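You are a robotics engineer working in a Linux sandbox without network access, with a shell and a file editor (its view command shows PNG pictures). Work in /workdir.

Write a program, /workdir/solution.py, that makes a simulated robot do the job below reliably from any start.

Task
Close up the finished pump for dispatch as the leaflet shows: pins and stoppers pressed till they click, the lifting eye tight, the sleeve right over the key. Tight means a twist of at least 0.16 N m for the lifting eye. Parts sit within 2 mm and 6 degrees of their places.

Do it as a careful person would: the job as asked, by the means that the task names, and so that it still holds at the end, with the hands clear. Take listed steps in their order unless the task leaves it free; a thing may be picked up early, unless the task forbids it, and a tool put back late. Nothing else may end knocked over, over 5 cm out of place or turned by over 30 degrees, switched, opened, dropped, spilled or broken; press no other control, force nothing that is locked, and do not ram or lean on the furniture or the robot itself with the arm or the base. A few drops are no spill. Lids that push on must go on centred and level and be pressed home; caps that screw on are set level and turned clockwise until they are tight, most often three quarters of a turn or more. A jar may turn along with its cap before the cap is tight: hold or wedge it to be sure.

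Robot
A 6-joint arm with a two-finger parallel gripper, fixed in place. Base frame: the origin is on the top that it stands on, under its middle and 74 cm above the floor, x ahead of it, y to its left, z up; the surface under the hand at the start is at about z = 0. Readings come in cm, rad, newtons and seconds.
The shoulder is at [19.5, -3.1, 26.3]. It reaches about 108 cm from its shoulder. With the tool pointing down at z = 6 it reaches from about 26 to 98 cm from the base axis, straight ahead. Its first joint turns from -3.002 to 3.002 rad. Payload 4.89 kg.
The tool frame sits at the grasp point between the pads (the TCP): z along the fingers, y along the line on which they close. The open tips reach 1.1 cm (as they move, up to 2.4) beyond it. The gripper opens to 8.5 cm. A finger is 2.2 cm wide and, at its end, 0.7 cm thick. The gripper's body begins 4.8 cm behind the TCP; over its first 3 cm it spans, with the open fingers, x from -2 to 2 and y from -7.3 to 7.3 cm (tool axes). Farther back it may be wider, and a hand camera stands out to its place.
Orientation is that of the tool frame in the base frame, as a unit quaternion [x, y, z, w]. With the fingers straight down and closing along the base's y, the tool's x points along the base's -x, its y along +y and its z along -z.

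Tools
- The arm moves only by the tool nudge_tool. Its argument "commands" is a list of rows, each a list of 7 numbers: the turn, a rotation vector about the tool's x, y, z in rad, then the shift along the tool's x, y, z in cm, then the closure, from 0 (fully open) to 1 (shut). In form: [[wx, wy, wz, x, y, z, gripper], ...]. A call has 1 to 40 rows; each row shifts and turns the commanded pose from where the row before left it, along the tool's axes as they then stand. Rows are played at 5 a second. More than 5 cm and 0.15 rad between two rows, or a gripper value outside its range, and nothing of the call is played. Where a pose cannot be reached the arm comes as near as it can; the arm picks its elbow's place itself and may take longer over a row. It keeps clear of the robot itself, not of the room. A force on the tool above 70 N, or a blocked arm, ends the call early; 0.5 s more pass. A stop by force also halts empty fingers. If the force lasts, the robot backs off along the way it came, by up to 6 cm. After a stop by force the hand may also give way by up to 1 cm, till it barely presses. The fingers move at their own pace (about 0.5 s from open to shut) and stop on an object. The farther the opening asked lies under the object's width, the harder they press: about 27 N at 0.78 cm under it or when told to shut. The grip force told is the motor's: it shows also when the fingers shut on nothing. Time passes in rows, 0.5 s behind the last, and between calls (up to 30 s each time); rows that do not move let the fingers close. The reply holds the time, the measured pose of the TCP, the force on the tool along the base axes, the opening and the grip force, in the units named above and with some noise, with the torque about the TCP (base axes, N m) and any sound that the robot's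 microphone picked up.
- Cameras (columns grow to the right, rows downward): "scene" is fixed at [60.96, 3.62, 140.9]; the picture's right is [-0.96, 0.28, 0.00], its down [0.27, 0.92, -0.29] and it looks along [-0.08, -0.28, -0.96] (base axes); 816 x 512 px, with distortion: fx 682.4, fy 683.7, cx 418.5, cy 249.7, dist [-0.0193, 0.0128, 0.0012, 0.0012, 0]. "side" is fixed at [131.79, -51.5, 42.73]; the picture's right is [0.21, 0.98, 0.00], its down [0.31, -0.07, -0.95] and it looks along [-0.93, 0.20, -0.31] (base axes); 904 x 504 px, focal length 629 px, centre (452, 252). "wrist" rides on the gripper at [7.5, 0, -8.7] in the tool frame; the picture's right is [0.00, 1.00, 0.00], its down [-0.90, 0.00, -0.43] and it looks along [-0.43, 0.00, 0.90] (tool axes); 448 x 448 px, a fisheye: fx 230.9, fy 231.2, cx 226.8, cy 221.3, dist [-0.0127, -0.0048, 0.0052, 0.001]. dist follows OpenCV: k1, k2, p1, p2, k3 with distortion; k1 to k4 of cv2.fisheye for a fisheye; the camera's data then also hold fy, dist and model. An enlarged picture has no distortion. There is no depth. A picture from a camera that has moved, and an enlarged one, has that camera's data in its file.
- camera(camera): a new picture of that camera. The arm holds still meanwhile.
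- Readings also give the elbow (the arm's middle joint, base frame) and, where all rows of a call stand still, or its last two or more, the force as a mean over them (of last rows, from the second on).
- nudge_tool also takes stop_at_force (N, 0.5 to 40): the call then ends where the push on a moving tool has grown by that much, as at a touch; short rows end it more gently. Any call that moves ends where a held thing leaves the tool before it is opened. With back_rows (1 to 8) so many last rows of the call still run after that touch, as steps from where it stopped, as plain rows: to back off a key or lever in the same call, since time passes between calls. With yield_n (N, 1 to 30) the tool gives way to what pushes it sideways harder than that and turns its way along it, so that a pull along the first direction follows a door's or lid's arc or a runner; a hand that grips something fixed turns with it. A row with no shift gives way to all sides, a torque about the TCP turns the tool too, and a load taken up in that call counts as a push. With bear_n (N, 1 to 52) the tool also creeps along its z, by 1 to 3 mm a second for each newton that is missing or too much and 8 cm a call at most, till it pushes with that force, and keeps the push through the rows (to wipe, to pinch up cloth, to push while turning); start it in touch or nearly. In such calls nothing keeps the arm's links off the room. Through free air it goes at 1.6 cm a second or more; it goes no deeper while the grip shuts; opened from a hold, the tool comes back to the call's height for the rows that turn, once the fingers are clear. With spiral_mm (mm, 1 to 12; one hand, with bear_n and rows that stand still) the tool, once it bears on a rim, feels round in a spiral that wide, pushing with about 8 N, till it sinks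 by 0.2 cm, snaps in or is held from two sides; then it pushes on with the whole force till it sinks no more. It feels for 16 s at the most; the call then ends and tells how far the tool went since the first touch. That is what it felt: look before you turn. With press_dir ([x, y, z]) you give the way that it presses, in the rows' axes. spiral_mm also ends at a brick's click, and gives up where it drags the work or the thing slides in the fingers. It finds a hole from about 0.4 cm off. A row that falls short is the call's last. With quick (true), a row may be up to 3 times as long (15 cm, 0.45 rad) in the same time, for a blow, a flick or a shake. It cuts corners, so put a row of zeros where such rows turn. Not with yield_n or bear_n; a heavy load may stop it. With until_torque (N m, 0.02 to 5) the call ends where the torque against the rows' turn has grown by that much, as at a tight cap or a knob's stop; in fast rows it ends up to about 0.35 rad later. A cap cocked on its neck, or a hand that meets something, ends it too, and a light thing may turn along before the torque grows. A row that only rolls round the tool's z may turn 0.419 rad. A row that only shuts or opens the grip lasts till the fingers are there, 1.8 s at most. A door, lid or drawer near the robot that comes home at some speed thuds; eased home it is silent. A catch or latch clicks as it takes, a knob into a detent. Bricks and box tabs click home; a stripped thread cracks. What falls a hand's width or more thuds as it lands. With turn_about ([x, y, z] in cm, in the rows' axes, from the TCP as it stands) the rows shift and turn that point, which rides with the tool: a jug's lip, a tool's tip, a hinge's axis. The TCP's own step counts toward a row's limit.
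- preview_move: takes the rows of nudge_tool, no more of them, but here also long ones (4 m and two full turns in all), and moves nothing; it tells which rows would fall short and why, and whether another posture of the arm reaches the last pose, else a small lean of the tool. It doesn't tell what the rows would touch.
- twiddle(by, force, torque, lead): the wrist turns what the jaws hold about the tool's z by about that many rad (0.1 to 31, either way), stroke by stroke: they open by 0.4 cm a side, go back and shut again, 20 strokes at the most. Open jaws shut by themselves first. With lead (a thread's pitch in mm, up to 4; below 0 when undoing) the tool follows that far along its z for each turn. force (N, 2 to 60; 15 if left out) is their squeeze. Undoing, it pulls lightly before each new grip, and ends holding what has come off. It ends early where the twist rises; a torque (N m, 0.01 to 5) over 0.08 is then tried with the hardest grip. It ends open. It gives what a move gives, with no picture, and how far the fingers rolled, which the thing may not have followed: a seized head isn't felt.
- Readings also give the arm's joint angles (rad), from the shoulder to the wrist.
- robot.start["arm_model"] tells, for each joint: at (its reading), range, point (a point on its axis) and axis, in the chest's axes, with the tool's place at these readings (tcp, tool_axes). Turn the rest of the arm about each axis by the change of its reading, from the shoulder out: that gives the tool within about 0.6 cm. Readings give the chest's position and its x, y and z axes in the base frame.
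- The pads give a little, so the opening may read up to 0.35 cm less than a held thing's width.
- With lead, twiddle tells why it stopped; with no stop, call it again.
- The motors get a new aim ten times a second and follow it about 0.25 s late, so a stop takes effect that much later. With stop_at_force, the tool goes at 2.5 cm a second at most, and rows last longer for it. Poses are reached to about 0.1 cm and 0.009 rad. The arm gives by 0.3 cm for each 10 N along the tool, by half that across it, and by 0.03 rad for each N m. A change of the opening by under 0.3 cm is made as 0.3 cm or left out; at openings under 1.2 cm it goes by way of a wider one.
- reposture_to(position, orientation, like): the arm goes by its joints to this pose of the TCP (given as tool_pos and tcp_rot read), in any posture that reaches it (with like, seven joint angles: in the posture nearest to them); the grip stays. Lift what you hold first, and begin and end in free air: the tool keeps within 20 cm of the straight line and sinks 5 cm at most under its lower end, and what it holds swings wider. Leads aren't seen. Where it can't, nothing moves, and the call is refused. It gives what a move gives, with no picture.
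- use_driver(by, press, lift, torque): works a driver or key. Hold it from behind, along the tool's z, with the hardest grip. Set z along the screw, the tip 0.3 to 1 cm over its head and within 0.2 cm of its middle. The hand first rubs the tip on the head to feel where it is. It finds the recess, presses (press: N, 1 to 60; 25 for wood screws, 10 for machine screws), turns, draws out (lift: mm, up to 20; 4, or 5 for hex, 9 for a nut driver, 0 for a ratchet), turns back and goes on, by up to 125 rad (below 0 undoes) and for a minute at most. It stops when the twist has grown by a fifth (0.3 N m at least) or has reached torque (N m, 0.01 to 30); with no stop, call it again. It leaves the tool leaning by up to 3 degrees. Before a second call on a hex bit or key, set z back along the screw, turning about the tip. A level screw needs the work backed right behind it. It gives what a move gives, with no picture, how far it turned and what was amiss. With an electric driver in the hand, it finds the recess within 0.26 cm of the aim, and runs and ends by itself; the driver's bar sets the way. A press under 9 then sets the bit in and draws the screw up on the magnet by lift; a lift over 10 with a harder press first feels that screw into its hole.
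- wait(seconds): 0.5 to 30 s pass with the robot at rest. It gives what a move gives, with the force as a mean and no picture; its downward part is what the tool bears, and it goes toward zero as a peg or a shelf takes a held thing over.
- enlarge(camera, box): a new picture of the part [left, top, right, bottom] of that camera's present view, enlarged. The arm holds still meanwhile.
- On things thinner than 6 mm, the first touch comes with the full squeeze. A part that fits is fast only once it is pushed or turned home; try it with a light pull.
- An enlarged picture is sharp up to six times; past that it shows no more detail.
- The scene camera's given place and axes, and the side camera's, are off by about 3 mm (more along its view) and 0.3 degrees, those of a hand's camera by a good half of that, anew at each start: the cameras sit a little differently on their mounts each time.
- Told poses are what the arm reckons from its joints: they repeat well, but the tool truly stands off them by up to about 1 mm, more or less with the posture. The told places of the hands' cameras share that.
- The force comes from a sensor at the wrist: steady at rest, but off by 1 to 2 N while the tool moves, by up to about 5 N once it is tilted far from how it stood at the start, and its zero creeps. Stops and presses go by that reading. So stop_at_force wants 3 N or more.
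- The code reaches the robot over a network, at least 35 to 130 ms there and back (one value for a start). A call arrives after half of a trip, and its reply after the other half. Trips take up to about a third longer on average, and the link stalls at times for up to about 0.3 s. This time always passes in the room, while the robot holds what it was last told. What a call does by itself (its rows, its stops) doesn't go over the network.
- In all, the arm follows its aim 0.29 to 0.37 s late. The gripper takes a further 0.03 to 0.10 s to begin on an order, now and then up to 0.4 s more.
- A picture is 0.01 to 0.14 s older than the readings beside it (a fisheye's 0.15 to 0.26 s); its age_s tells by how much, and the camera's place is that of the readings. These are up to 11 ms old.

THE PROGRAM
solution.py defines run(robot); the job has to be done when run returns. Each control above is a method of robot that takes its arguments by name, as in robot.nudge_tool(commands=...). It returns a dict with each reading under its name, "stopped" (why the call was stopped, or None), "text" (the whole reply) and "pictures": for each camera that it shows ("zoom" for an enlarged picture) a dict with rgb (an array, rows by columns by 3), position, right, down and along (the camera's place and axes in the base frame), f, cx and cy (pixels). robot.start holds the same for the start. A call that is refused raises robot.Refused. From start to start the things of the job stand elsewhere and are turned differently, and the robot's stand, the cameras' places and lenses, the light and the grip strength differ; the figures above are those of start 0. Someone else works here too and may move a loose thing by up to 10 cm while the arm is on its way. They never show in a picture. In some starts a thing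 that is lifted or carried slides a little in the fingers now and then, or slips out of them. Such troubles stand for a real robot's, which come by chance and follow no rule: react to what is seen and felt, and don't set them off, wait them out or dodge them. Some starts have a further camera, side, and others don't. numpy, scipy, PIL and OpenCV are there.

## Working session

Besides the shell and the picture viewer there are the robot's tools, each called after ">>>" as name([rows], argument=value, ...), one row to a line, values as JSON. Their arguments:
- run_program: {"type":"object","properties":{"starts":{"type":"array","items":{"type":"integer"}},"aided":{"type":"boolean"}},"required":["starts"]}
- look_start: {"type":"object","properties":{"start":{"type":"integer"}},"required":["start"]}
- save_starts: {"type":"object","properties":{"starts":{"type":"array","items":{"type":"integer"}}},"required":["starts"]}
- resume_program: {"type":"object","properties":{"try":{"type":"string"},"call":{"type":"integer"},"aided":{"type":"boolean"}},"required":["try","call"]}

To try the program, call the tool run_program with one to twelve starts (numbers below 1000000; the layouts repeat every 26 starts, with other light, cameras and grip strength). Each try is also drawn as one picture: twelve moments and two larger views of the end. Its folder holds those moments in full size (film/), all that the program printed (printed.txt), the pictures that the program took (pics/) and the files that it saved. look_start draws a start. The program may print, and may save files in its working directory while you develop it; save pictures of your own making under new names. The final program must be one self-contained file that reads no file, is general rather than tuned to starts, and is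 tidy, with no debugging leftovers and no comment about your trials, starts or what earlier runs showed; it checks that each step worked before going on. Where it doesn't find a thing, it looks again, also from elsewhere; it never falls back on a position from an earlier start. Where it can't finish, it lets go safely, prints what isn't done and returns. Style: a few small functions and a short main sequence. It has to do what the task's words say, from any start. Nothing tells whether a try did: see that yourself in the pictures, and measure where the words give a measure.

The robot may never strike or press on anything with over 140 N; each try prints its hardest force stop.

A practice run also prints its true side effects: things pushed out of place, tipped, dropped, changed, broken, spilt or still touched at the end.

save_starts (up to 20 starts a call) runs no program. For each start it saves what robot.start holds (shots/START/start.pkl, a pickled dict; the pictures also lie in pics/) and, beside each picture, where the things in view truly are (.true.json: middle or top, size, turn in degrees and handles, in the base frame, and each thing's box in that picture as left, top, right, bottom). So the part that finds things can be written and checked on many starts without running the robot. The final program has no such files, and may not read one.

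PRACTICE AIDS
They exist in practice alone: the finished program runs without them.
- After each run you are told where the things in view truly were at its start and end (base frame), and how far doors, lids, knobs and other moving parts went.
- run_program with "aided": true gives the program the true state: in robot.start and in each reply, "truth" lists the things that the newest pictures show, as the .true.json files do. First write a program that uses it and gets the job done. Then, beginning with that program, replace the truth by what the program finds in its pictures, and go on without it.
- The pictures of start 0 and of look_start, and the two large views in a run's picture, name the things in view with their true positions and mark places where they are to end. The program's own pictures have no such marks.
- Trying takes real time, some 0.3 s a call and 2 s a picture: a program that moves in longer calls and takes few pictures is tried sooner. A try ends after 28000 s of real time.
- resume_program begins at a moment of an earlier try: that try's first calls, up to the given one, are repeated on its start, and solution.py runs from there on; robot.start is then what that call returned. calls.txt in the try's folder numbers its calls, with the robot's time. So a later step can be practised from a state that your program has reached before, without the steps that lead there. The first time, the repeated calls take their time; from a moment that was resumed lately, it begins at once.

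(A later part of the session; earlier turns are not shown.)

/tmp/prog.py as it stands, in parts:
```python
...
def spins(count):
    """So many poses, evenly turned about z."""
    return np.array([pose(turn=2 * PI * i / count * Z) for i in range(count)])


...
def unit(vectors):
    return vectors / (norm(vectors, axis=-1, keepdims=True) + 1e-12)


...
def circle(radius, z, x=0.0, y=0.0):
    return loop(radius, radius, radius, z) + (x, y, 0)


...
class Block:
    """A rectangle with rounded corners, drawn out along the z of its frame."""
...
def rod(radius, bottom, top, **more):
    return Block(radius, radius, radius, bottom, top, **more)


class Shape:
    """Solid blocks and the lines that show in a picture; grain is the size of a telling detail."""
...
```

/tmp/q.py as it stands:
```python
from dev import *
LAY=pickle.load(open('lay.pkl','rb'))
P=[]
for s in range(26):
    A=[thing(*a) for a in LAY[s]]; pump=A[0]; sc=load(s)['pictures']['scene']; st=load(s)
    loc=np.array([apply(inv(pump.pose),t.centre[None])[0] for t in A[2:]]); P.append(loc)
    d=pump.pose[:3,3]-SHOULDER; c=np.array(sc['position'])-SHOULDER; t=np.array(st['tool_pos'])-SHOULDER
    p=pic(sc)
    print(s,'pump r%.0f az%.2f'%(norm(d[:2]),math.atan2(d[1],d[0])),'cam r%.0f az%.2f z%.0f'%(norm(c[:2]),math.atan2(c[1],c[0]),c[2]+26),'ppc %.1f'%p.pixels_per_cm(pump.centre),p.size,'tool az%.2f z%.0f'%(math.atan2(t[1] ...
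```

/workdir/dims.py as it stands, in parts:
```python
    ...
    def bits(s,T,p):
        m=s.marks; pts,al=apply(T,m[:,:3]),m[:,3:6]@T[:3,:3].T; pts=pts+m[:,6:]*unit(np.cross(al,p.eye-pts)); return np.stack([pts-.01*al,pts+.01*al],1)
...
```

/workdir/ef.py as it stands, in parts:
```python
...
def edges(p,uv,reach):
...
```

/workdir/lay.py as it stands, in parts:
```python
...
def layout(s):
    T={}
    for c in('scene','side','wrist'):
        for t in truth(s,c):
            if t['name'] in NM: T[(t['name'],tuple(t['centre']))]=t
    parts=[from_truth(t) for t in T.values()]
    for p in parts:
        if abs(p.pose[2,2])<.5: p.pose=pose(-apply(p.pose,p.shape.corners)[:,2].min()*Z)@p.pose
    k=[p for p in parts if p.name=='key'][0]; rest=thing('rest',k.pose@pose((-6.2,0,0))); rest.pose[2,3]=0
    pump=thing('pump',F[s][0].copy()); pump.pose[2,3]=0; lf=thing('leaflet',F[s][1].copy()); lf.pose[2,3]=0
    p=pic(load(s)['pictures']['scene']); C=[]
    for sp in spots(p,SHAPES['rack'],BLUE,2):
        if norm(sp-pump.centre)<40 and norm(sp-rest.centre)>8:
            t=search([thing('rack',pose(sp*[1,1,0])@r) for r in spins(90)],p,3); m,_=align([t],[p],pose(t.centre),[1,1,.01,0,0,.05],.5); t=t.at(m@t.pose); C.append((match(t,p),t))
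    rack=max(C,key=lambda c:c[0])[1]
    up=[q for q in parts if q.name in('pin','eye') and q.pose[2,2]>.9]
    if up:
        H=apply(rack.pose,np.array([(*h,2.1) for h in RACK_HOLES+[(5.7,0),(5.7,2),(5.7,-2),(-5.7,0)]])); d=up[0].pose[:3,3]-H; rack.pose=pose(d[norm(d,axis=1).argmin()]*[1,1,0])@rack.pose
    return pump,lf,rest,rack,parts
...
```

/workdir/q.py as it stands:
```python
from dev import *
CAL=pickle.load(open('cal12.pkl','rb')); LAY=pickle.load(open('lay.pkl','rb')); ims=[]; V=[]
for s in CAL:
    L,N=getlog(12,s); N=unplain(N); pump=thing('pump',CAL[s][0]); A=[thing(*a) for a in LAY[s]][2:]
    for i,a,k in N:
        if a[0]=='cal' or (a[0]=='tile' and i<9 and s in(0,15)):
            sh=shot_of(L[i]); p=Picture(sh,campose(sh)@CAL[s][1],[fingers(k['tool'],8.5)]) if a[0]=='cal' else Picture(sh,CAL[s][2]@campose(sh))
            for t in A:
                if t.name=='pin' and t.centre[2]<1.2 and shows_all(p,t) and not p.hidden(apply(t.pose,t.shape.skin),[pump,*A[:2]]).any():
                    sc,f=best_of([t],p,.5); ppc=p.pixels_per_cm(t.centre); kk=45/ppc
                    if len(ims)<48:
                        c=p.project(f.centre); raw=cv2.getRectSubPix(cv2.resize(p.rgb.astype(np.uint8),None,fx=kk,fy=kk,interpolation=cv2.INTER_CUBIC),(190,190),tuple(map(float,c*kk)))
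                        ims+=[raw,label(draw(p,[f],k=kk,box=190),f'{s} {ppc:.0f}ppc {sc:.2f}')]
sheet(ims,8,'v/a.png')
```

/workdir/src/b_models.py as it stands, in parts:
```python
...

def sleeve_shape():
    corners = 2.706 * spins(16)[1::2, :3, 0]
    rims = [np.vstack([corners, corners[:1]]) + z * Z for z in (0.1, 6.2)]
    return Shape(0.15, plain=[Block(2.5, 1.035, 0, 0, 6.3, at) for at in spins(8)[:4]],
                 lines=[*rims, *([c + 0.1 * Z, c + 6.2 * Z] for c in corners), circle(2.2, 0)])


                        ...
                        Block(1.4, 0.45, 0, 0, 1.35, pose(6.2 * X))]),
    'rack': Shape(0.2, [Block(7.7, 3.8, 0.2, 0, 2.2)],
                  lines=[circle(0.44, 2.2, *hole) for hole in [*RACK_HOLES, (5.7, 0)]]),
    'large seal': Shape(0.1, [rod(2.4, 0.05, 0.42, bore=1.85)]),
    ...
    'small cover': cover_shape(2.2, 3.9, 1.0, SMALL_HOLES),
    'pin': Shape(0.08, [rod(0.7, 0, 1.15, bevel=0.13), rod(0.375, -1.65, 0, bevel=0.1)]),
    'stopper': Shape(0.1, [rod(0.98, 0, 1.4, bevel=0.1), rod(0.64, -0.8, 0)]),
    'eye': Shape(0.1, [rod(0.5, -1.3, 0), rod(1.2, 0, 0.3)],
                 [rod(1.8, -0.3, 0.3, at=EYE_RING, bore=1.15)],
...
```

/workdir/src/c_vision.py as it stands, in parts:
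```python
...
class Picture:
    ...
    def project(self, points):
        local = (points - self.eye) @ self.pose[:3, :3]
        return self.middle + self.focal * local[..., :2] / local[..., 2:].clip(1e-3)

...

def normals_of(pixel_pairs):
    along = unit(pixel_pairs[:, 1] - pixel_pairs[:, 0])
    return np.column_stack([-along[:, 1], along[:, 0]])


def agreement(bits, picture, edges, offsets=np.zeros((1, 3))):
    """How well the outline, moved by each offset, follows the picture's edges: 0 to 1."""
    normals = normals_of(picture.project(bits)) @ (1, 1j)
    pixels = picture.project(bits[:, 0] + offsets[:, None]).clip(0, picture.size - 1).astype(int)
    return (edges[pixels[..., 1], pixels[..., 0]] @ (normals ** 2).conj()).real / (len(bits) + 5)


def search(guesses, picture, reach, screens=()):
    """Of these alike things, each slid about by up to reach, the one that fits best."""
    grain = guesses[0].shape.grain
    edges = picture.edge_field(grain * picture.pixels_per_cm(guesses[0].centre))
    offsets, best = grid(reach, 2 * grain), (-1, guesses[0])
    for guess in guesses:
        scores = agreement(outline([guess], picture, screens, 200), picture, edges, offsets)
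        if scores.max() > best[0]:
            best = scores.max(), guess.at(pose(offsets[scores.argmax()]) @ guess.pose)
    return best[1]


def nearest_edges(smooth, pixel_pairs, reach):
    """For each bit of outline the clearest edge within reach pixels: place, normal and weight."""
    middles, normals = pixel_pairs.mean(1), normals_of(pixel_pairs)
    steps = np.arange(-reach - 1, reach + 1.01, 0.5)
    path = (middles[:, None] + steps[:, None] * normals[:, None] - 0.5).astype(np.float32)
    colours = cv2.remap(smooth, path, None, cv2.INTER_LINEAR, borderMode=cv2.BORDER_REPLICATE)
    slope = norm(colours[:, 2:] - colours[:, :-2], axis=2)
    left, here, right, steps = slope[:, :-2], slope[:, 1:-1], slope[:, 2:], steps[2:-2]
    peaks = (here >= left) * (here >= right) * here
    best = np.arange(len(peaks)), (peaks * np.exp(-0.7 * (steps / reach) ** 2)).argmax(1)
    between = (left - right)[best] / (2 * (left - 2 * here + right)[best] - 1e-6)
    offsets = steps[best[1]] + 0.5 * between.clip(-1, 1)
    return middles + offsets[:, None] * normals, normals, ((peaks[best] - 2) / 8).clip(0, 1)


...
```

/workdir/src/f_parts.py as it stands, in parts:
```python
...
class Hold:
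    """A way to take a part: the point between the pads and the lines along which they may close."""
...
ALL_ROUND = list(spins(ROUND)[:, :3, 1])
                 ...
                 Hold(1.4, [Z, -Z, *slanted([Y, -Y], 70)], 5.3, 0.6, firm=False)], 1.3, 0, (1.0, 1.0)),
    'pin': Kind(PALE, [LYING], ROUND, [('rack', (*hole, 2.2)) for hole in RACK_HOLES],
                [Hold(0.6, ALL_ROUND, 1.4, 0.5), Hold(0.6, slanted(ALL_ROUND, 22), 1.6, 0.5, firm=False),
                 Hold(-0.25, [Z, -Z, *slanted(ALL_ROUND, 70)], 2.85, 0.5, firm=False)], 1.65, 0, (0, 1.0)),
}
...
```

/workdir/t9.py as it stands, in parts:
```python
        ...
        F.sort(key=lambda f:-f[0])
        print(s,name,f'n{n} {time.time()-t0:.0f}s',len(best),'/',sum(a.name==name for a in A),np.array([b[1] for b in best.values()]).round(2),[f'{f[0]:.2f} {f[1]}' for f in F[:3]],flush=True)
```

View /workdir/v/a.png

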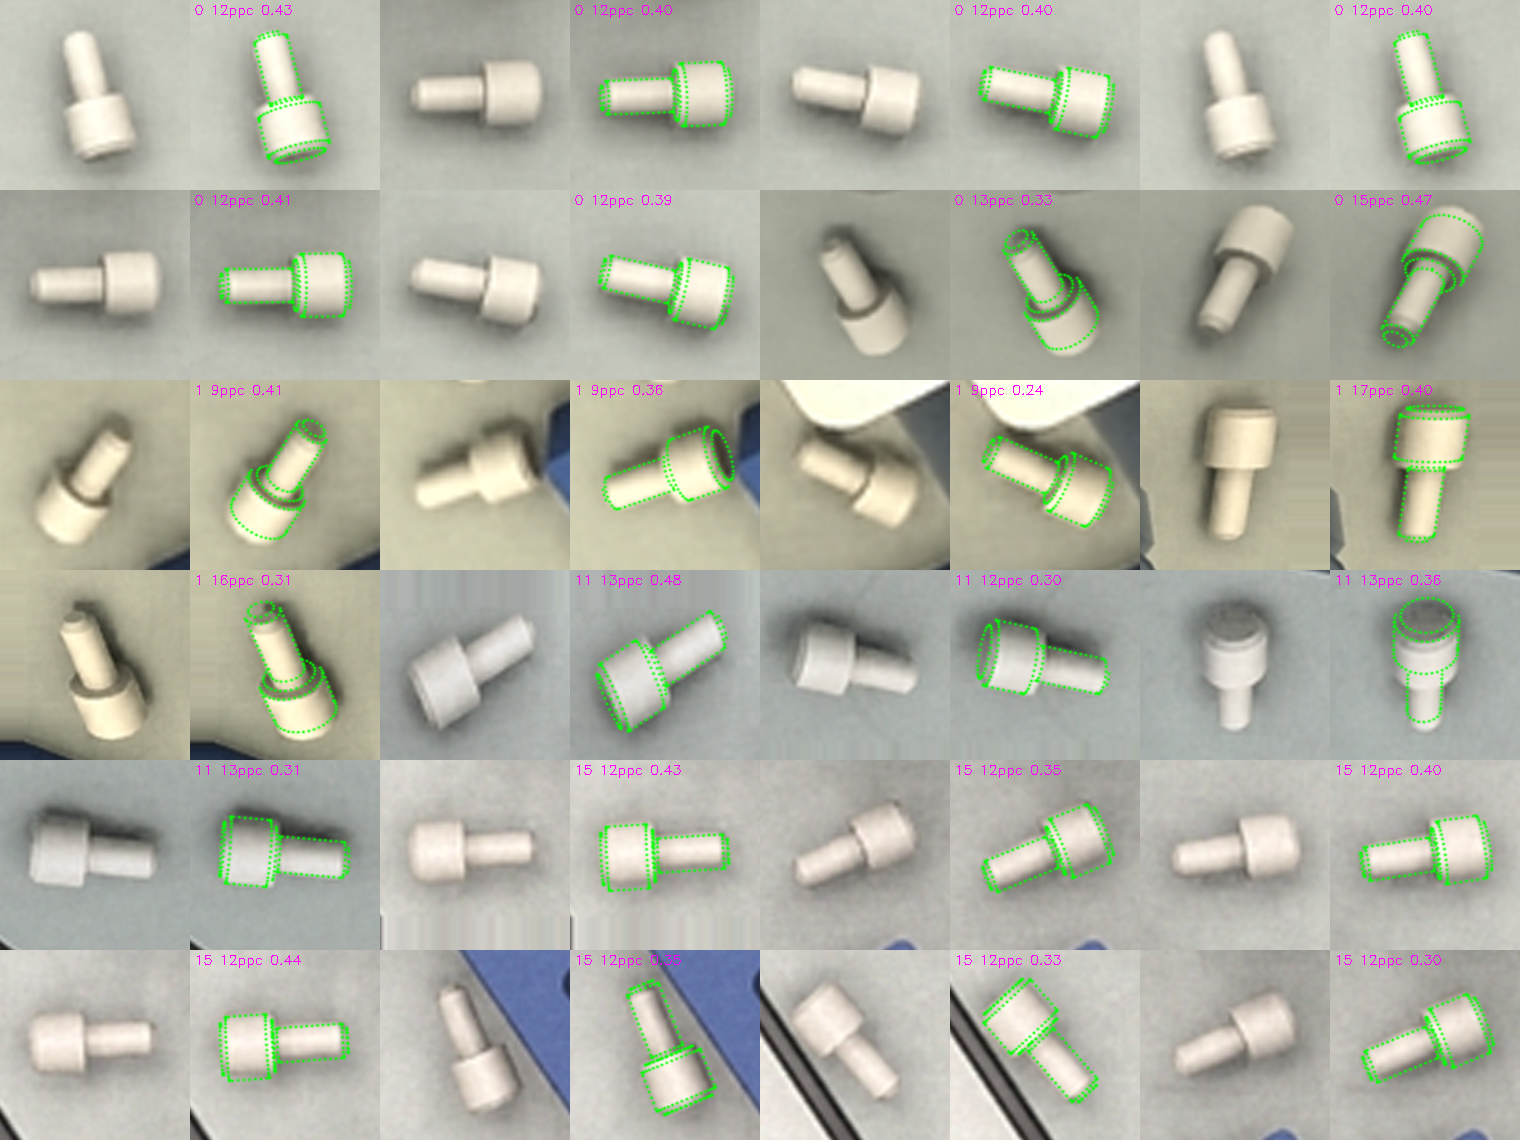

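```bash
cd /workdir; export OPENBLAS_NUM_THREADS=1; python - <<'E'
p='src/b_models.py'; s=open(p).read()
import re
a=s.index("    'pin': Shape("); b=s.index("    'eye': Shape(")
s=s[:a]+"""    'pin': plug_shape(0.7, 1.3, 0.375, 1.5),
    'stopper': plug_shape(0.98, 1.4, 0.64, 0.8),
"""+s[b:]
s=s.replace("def sleeve_shape():",'''def plug_shape(head, high, shank, long):
    """A head on a shank, each given by its radius and length, and bevelled at its free end."""
    return Shape(0.08, [rod(head, 0, high - 0.15)],
                 [rod(head - 0.13, 0, high), rod(shank, 0.15 - long, 0), rod(shank - 0.13, -long, 0)],
                 [circle(head - 0.13, high), circle(shank - 0.13, -long)],
                 [(np.outer([0.15 - long, 0], Z), shank)])


def sleeve_shape():''')
s=s.replace("[Block(7.7, 3.8, 0.2, 0, 2.2)]","[Block(7.7, 3.8, 0.2, 0, 2.05)]").replace("circle(0.44, 2.2, *hole)","circle(0.44, 2.05, *hole)")
open(p,'w').write(s)
p='src/f_parts.py'; s=open(p).read()
s=s.replace("('rack', (*hole, 2.2))","('rack', (*hole, 2.05))").replace("Hold(0.6, ALL_ROUND, 1.4, 0.5)","Hold(0.7, ALL_ROUND, 1.4, 0.55)").replace("Hold(-0.25, [Z","Hold(-0.1, [Z").replace("firm=False)], 1.65,","firm=False)], 1.55,")
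open(p,'w').write(s)
p='src/c_vision.py'; s=open(p).read()
a=s.index("def normals_of("); b=s.index("def search(")
s=s[:a]+'''def normals_of(pixel_pairs):
    """Each bit's normal in the picture, and how much it counts, foreshortened as it is."""
    along = pixel_pairs[:, 1] - pixel_pairs[:, 0]
    lengths = norm(along, axis=1)
    return unit(along[:, ::-1] * (-1, 1)), lengths / lengths.max(initial=1e-9)


def agreement(bits, picture, edges, offsets=np.zeros((1, 3))):
    """How well the outline, moved by each offset, follows the picture's edges: 0 to 1."""
    normals, weights = normals_of(picture.project(bits))
    pixels = picture.project(bits[:, 0] + offsets[:, None]).clip(0, picture.size - 1).astype(int)
    expected = weights * (normals @ (1, -1j)) ** 2
    return (edges[pixels[..., 1], pixels[..., 0]] @ expected).real / (weights.sum() + 3)


'''+s[b:]
s=s.replace("    middles, normals = pixel_pairs.mean(1), normals_of(pixel_pairs)\n","    middles, (normals, weights) = pixel_pairs.mean(1), normals_of(pixel_pairs)\n")
s=s.replace("normals, ((peaks[best] - 2) / 8).clip(0, 1)","normals, weights * ((peaks[best] - 2) / 8).clip(0, 1)")
open(p,'w').write(s)
E
sed -i 's/(\*h,2.1)/(*h,2.05)/' lay.py; python lay.py >/dev/null; timeout 300 python q.py; sed -i "s/\[f'{f\[0\]:.2f} {f\[1\]}' for f in F\[:3\]\]/[f'{f[0]:.2f} {f[1]} {apply(inv(pump.pose),f[2].centre[None])[0,:2].round()}' for f in F[:3]]/" t9.py
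(timeout 400 python t9.py "[0,1]" "['rest','rack','stopper','eye','pin']" > /tmp/o1 2>&1 & timeout 400 python t9.py "[15,11]" "['rest','rack','stopper','eye','pin']" >/tmp/o2 2>&1; wait); cat /tmp/o1 /tmp/o2 | grep -E "eye|pin|stopper"
```

```text
0 stopper n16 2s 2 / 2 [0.93 0.92] ['0.79 stopper [20.  0.]', '0.79 stopper [15. 15.]', '0.44 stopper [20.  0.]']
0 eye n80 18s 0 / 1 [] ['0.60 eye [ 44. -15.]', '0.53 small cover [-28. -12.]', '0.46 large cover [-26.   0.]']
0 pin n234 30s 6 / 6 [0.66 0.66 0.6  0.93 0.92 0.92] ['0.53 - [18. 22.]', '0.46 - [-35.  -6.]', '0.46 - [-35.  -6.]']
1 stopper n24 2s 2 / 2 [0.93 0.92] ['0.78 stopper [24.  3.]', '0.78 stopper [24.  3.]', '0.78 stopper [24.  9.]']
1 eye n74 20s 1 / 1 [0.63] ['0.51 small cover [-12. -14.]', '0.50 small cover [-11. -13.]', '0.49 large cover [-30.  -5.]']
1 pin n223 33s 6 / 6 [0.92 0.58 0.59 0.71 0.59 0.6 ] ['0.45 - [22. -8.]', '0.44 - [ -8. -16.]', '0.44 - [22. -8.]']
15 stopper n20 2s 2 / 2 [0.94 0.94] ['0.65 stopper [24.  6.]', '0.65 stopper [24.  6.]', '0.63 stopper [28.  8.]']
15 eye n77 18s 1 / 1 [0.68] ['0.47 small cover [-26.  11.]', '0.47 small cover [-26.  11.]', '0.47 small cover [-26.  11.]']
15 pin n238 32s 6 / 6 [0.64 0.6  0.61 0.51 0.61 0.53] ['0.50 - [-39.   2.]', '0.49 eye [ 40. -18.]', '0.47 - [23. -8.]']
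11 stopper n21 2s 2 / 2 [0.88 0.86] ['0.72 stopper [23.  2.]', '0.72 stopper [23.  2.]', '0.72 stopper [23.  2.]']
11 eye n72 18s 1 / 1 [0.69] ['0.56 eye [ 32. -17.]', '0.49 small cover [-25. -12.]', '0.49 small cover [-25. -12.]']
11 pin n215 31s 6 / 6 [0.89 0.6  0.6  0.55 0.56 0.73] ['0.55 - [-9.  8.]', '0.45 - [-19.  -3.]', '0.42 - [-31.  40.]']
```

View /workdir/v/a.png

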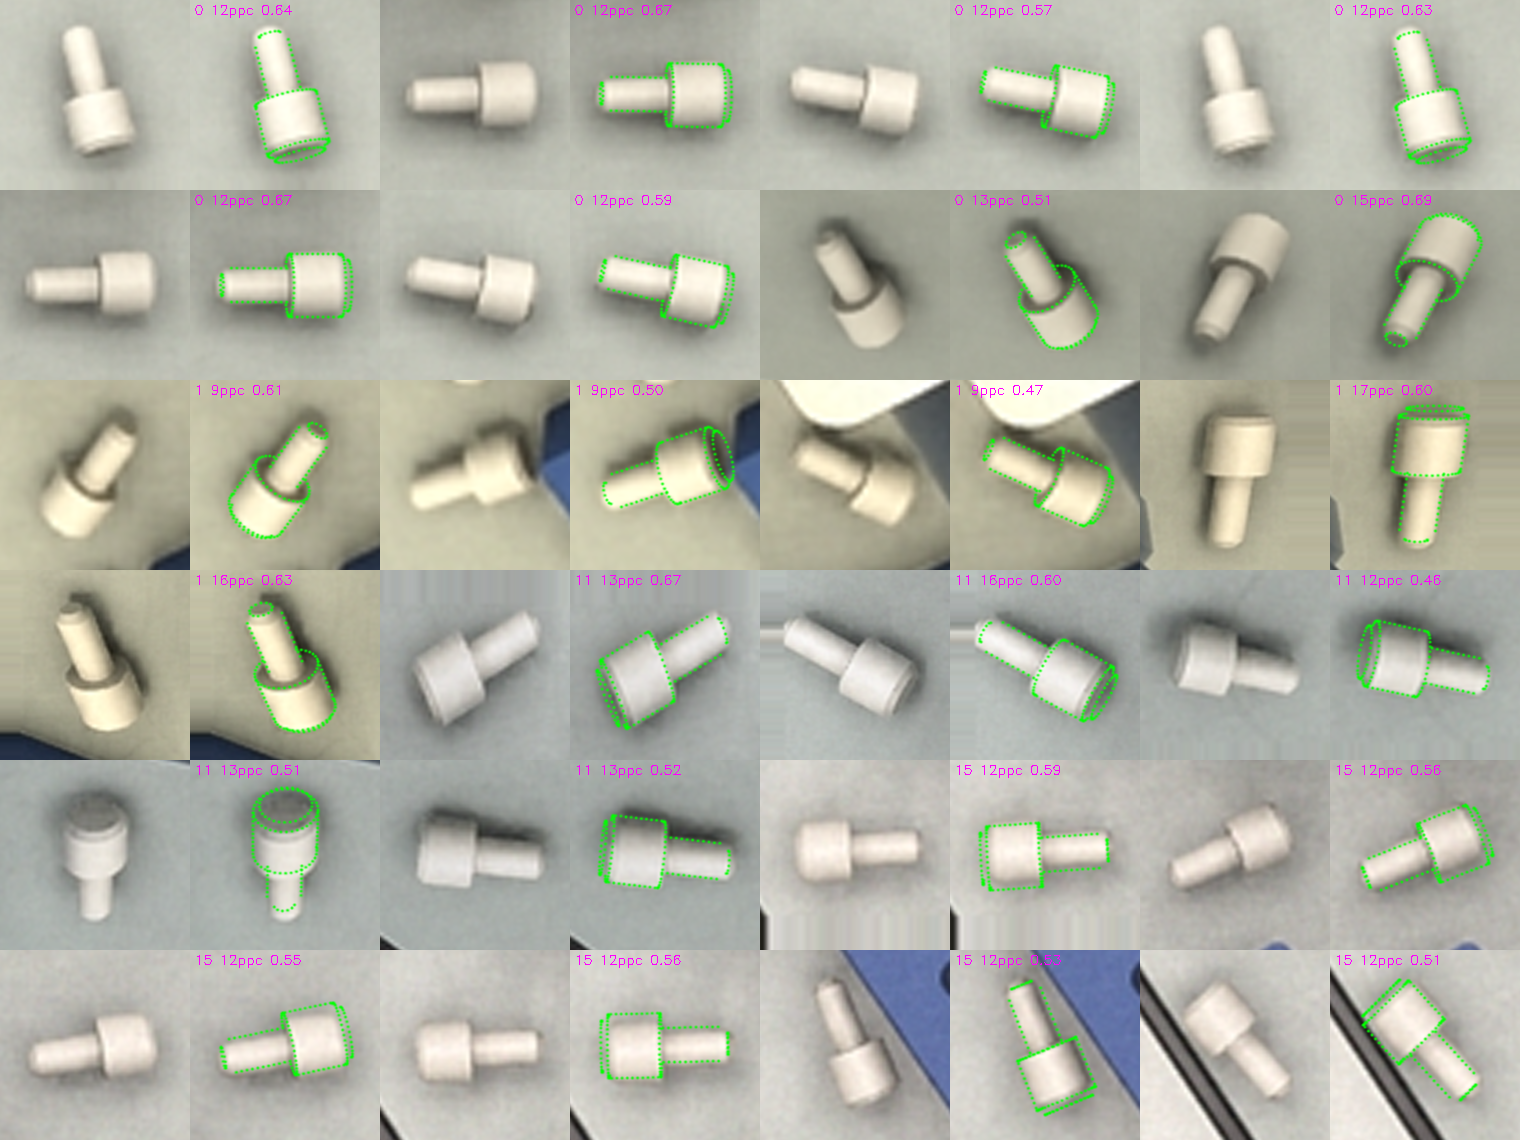

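```bash
cd /workdir; export OPENBLAS_NUM_THREADS=1; python - <<'E'
p='src/b_models.py'; s=open(p).read()
s=s.replace("plug_shape(0.7, 1.3, 0.375, 1.5)","plug_shape(0.7, 1.2, 0.375, 1.6)").replace("2.05)]","2.1)]").replace("circle(0.44, 2.05,","circle(0.44, 2.1,")
open(p,'w').write(s)
p='src/f_parts.py'; s=open(p).read()
s=s.replace("('rack', (*hole, 2.05))","('rack', (*hole, 2.1))").replace("Hold(0.7, ALL_ROUND, 1.4, 0.55)","Hold(0.65, ALL_ROUND, 1.4, 0.5)").replace("Hold(-0.1, [Z","Hold(-0.2, [Z").replace("firm=False)], 1.55,","firm=False)], 1.6,")
open(p,'w').write(s)
p='src/c_vision.py'; s=open(p).read()
a=s.index("def agreement("); b=s.index("def search(")
s=s[:a]+'''def agreement(bits, picture, edges, offsets=np.zeros((1, 3))):
    """How well the outline, moved by each offset, follows the edges, taking its weakest direction."""
    normals, weights = normals_of(picture.project(bits))
    pixels = picture.project(bits[:, 0] + offsets[:, None]).clip(0, picture.size - 1).astype(int)
    follows = (edges[pixels[..., 1], pixels[..., 0]] * (normals @ (1, -1j)) ** 2).real
    shares = weights[:, None] * (0.05 + (normals @ spins(12)[:6, :2, 0].T) ** 2)
    return (follows @ shares / (shares.sum(0) + 1)).min(1)


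'''+s[b:]
open(p,'w').write(s)
E
sed -i 's/(\*h,2.05)/(*h,2.1)/' lay.py; python lay.py >/dev/null
(timeout 500 python t9.py "[0,1]" "[k for k in KINDS if s==0 or k not in('key','small seal','large seal')]" > /tmp/o1 2>&1 & timeout 500 python t9.py "[15,11]" "[k for k in KINDS if s==15 or k not in('key','small seal','large seal')]" >/tmp/o2 2>&1; wait); cat /tmp/o1 /tmp/o2 | cut -c1-150
```

```text
0 rest n9 7s 1 / 1 [0.54] ['0.31 - [34. 37.]', '0.31 rack [ 31. -13.]', '0.28 - [ -0. -16.]']
0 rack n7 3s 1 / 1 [0.86] ['0.42 - [35. 36.]', '0.41 - [35. 36.]', '0.29 - [ 28. -12.]']
0 large cover n17 3s 1 / 1 [0.96] ['0.53 small cover [-26. -14.]', '0.43 large cover [-23.  -1.]', '0.42 large cover [-24.  -1.]']
0 small cover n16 2s 1 / 1 [0.95] ['0.52 large cover [-23.  -1.]', '0.39 large cover [-23.  -1.]', '0.36 small cover [-26. -14.]']
0 sleeve n11 2s 1 / 1 [0.88] ['0.30 sleeve [-35.  -6.]', '0.28 sleeve [-34.  -4.]', '0.12 sleeve [-36.  -5.]']
0 stopper n16 2s 2 / 2 [0.93 0.92] ['0.80 stopper [20.  0.]', '0.78 stopper [15. 15.]', '0.38 stopper [20.  1.]']
0 large seal n165 4s 1 / 1 [0.9] ['0.60 eye [ 44. -15.]', '0.60 eye [ 44. -15.]', '0.59 eye [ 44. -15.]']
0 small seal n312 6s 1 / 1 [0.89] ['0.74 eye [ 44. -15.]', '0.74 eye [ 44. -15.]', '0.67 stopper [15. 15.]']
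0 key n201 50s 1 / 1 [0.66] ['0.57 - [36. 30.]', '0.56 - [35. 30.]', '0.51 - [36. 33.]']
0 eye n53 14s 0 / 1 [] ['0.55 eye [ 45. -15.]', '0.21 pin [21. -3.]', '0.21 - [-48. -24.]']
0 pin n142 21s 6 / 6 [0.65 0.64 0.65 0.93 0.93 0.93] ['0.44 - [26. -9.]', '0.43 - [17. 22.]', '0.41 - [ 29. -14.]']
1 rest n12 10s 1 / 1 [0.51] ['0.44 rack [ 29. -11.]', '0.35 - [36. 37.]', '0.33 - [36. 37.]']
1 rack n9 6s 1 / 1 [0.92] ['0.34 - [35. 36.]', '0.30 - [24. -6.]', '0.29 - [-34.  35.]']
1 large cover n15 4s 1 / 1 [0.96] ['0.48 small cover [-10. -14.]', '0.27 - [-28.  -5.]', '0.25 - [ -8. -15.]']
1 small cover n12 3s 1 / 1 [0.97] ['0.48 large cover [-28.  -7.]', '0.48 large cover [-28.  -7.]', '0.33 - [ -8. -15.]']
1 sleeve n12 3s 1 / 1 [0.47] ['0.88 sleeve [-30.  11.]', '0.34 sleeve [-31.  10.]', '0.27 sleeve [-32.  11.]']
1 stopper n24 2s 2 / 2 [0.93 0.92] ['0.78 stopper [24.  3.]', '0.77 stopper [24.  9.]', '0.77 stopper [24.  9.]']
1 large seal n2 0s 1 / 1 [0.96] []
1 small seal n2 0s 1 / 1 [0.95] []
1 key n1 0s 1 / 1 [0.71] []
1 eye n44 14s 1 / 1 [0.58] ['0.25 pin [ 19. -14.]', '0.25 - [-26.  -6.]', '0.24 - [ 19. -10.]']
1 pin n135 22s 6 / 6 [0.92 0.53 0.64 0.74 0.6  0.53] ['0.42 - [22. -8.]', '0.42 - [22. -8.]', '0.34 - [-10.   6.]']
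15 rest n12 8s 1 / 1 [0.64] ['0.44 - [34. 37.]', '0.44 - [34. 37.]', '0.36 rack [ 29. -11.]']
15 rack n9 4s 1 / 1 [0.94] ['0.41 - [39. 37.]', '0.39 - [36. 42.]', '0.27 - [-38.  33.]']
15 large cover n16 3s 1 / 1 [0.94] ['0.46 small cover [-24.  10.]', '0.38 small cover [-24.  10.]', '0.29 large cover [-29. -14.]']
15 small cover n16 3s 1 / 1 [0.91] ['0.41 large cover [-29. -15.]', '0.39 large cover [-29. -15.]', '0.38 large cover [-29. -15.]']
15 sleeve n12 3s 1 / 1 [0.89] ['0.82 sleeve [-35.   2.]', '0.80 sleeve [-35.   2.]', '0.26 sleeve [-35.   3.]']
15 stopper n20 1s 2 / 2 [0.95 0.94] ['0.65 stopper [24.  6.]', '0.64 stopper [24.  6.]', '0.63 stopper [28.  8.]']
15 large seal n135 3s 1 / 1 [0.86] ['0.53 eye [ 40. -18.]', '0.53 eye [ 40. -18.]', '0.49 - [-23.   9.]']
15 small seal n235 5s 1 / 1 [0.88] ['0.71 eye [ 41. -18.]', '0.66 eye [ 41. -19.]', '0.64 eye [ 41. -19.]']
15 key n170 39s 1 / 1 [0.85] ['0.57 - [35. 31.]', '0.55 - [35. 31.]', '0.55 - [35. 29.]']
15 eye n47 12s 1 / 1 [0.67] ['0.30 - [-28.  44.]', '0.26 - [-11.  18.]', '0.24 - [-6. 21.]']
15 pin n160 22s 6 / 6 [0.55 0.65 0.59 0.45 0.57 0.47] ['0.38 - [-28.  45.]', '0.37 - [-22.   9.]', '0.32 - [ 37. -18.]']
11 rest n10 9s 1 / 1 [0.49] ['0.38 rack [ 29. -11.]', '0.30 - [  3. -13.]', '0.28 - [-35.  40.]']
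11 rack n7 4s 1 / 1 [0.9] ['0.39 rack [ 27. -10.]', '0.30 - [-39.  33.]', '0.26 - [ 41. -13.]']
11 large cover n16 3s 1 / 1 [0.96] ['0.50 large cover [-38.  -3.]', '0.49 small cover [-23. -13.]', '0.44 large cover [-38.  -3.]']
11 small cover n9 2s 1 / 1 [0.96] ['0.44 large cover [-37.  -2.]', '0.42 small cover [-23. -14.]', '0.29 large cover [-39.  -1.]']
11 sleeve n11 3s 1 / 1 [0.89] ['0.33 sleeve [-22.  -2.]', '0.28 sleeve [-20.  -1.]', '0.08 - [-23.   5.]']
11 stopper n21 2s 2 / 2 [0.87 0.85] ['0.71 stopper [23.  2.]', '0.70 stopper [23.  2.]', '0.70 stopper [23.  2.]']
11 large seal n2 0s 1 / 1 [0.94] []
11 small seal n3 0s 1 / 1 [0.94] []
11 key n3 0s 1 / 1 [0.58] []
11 eye n50 15s 1 / 1 [0.68] ['0.37 eye [ 32. -17.]', '0.32 - [-39.  -5.]', '0.24 - [ 47. -24.]']
11 pin n151 26s 6 / 6 [0.89 0.57 0.52 0.42 0.39 0.7 ] ['0.54 - [-9.  8.]', '0.39 - [-38.  -6.]', '0.39 - [ 22. -12.]']
```

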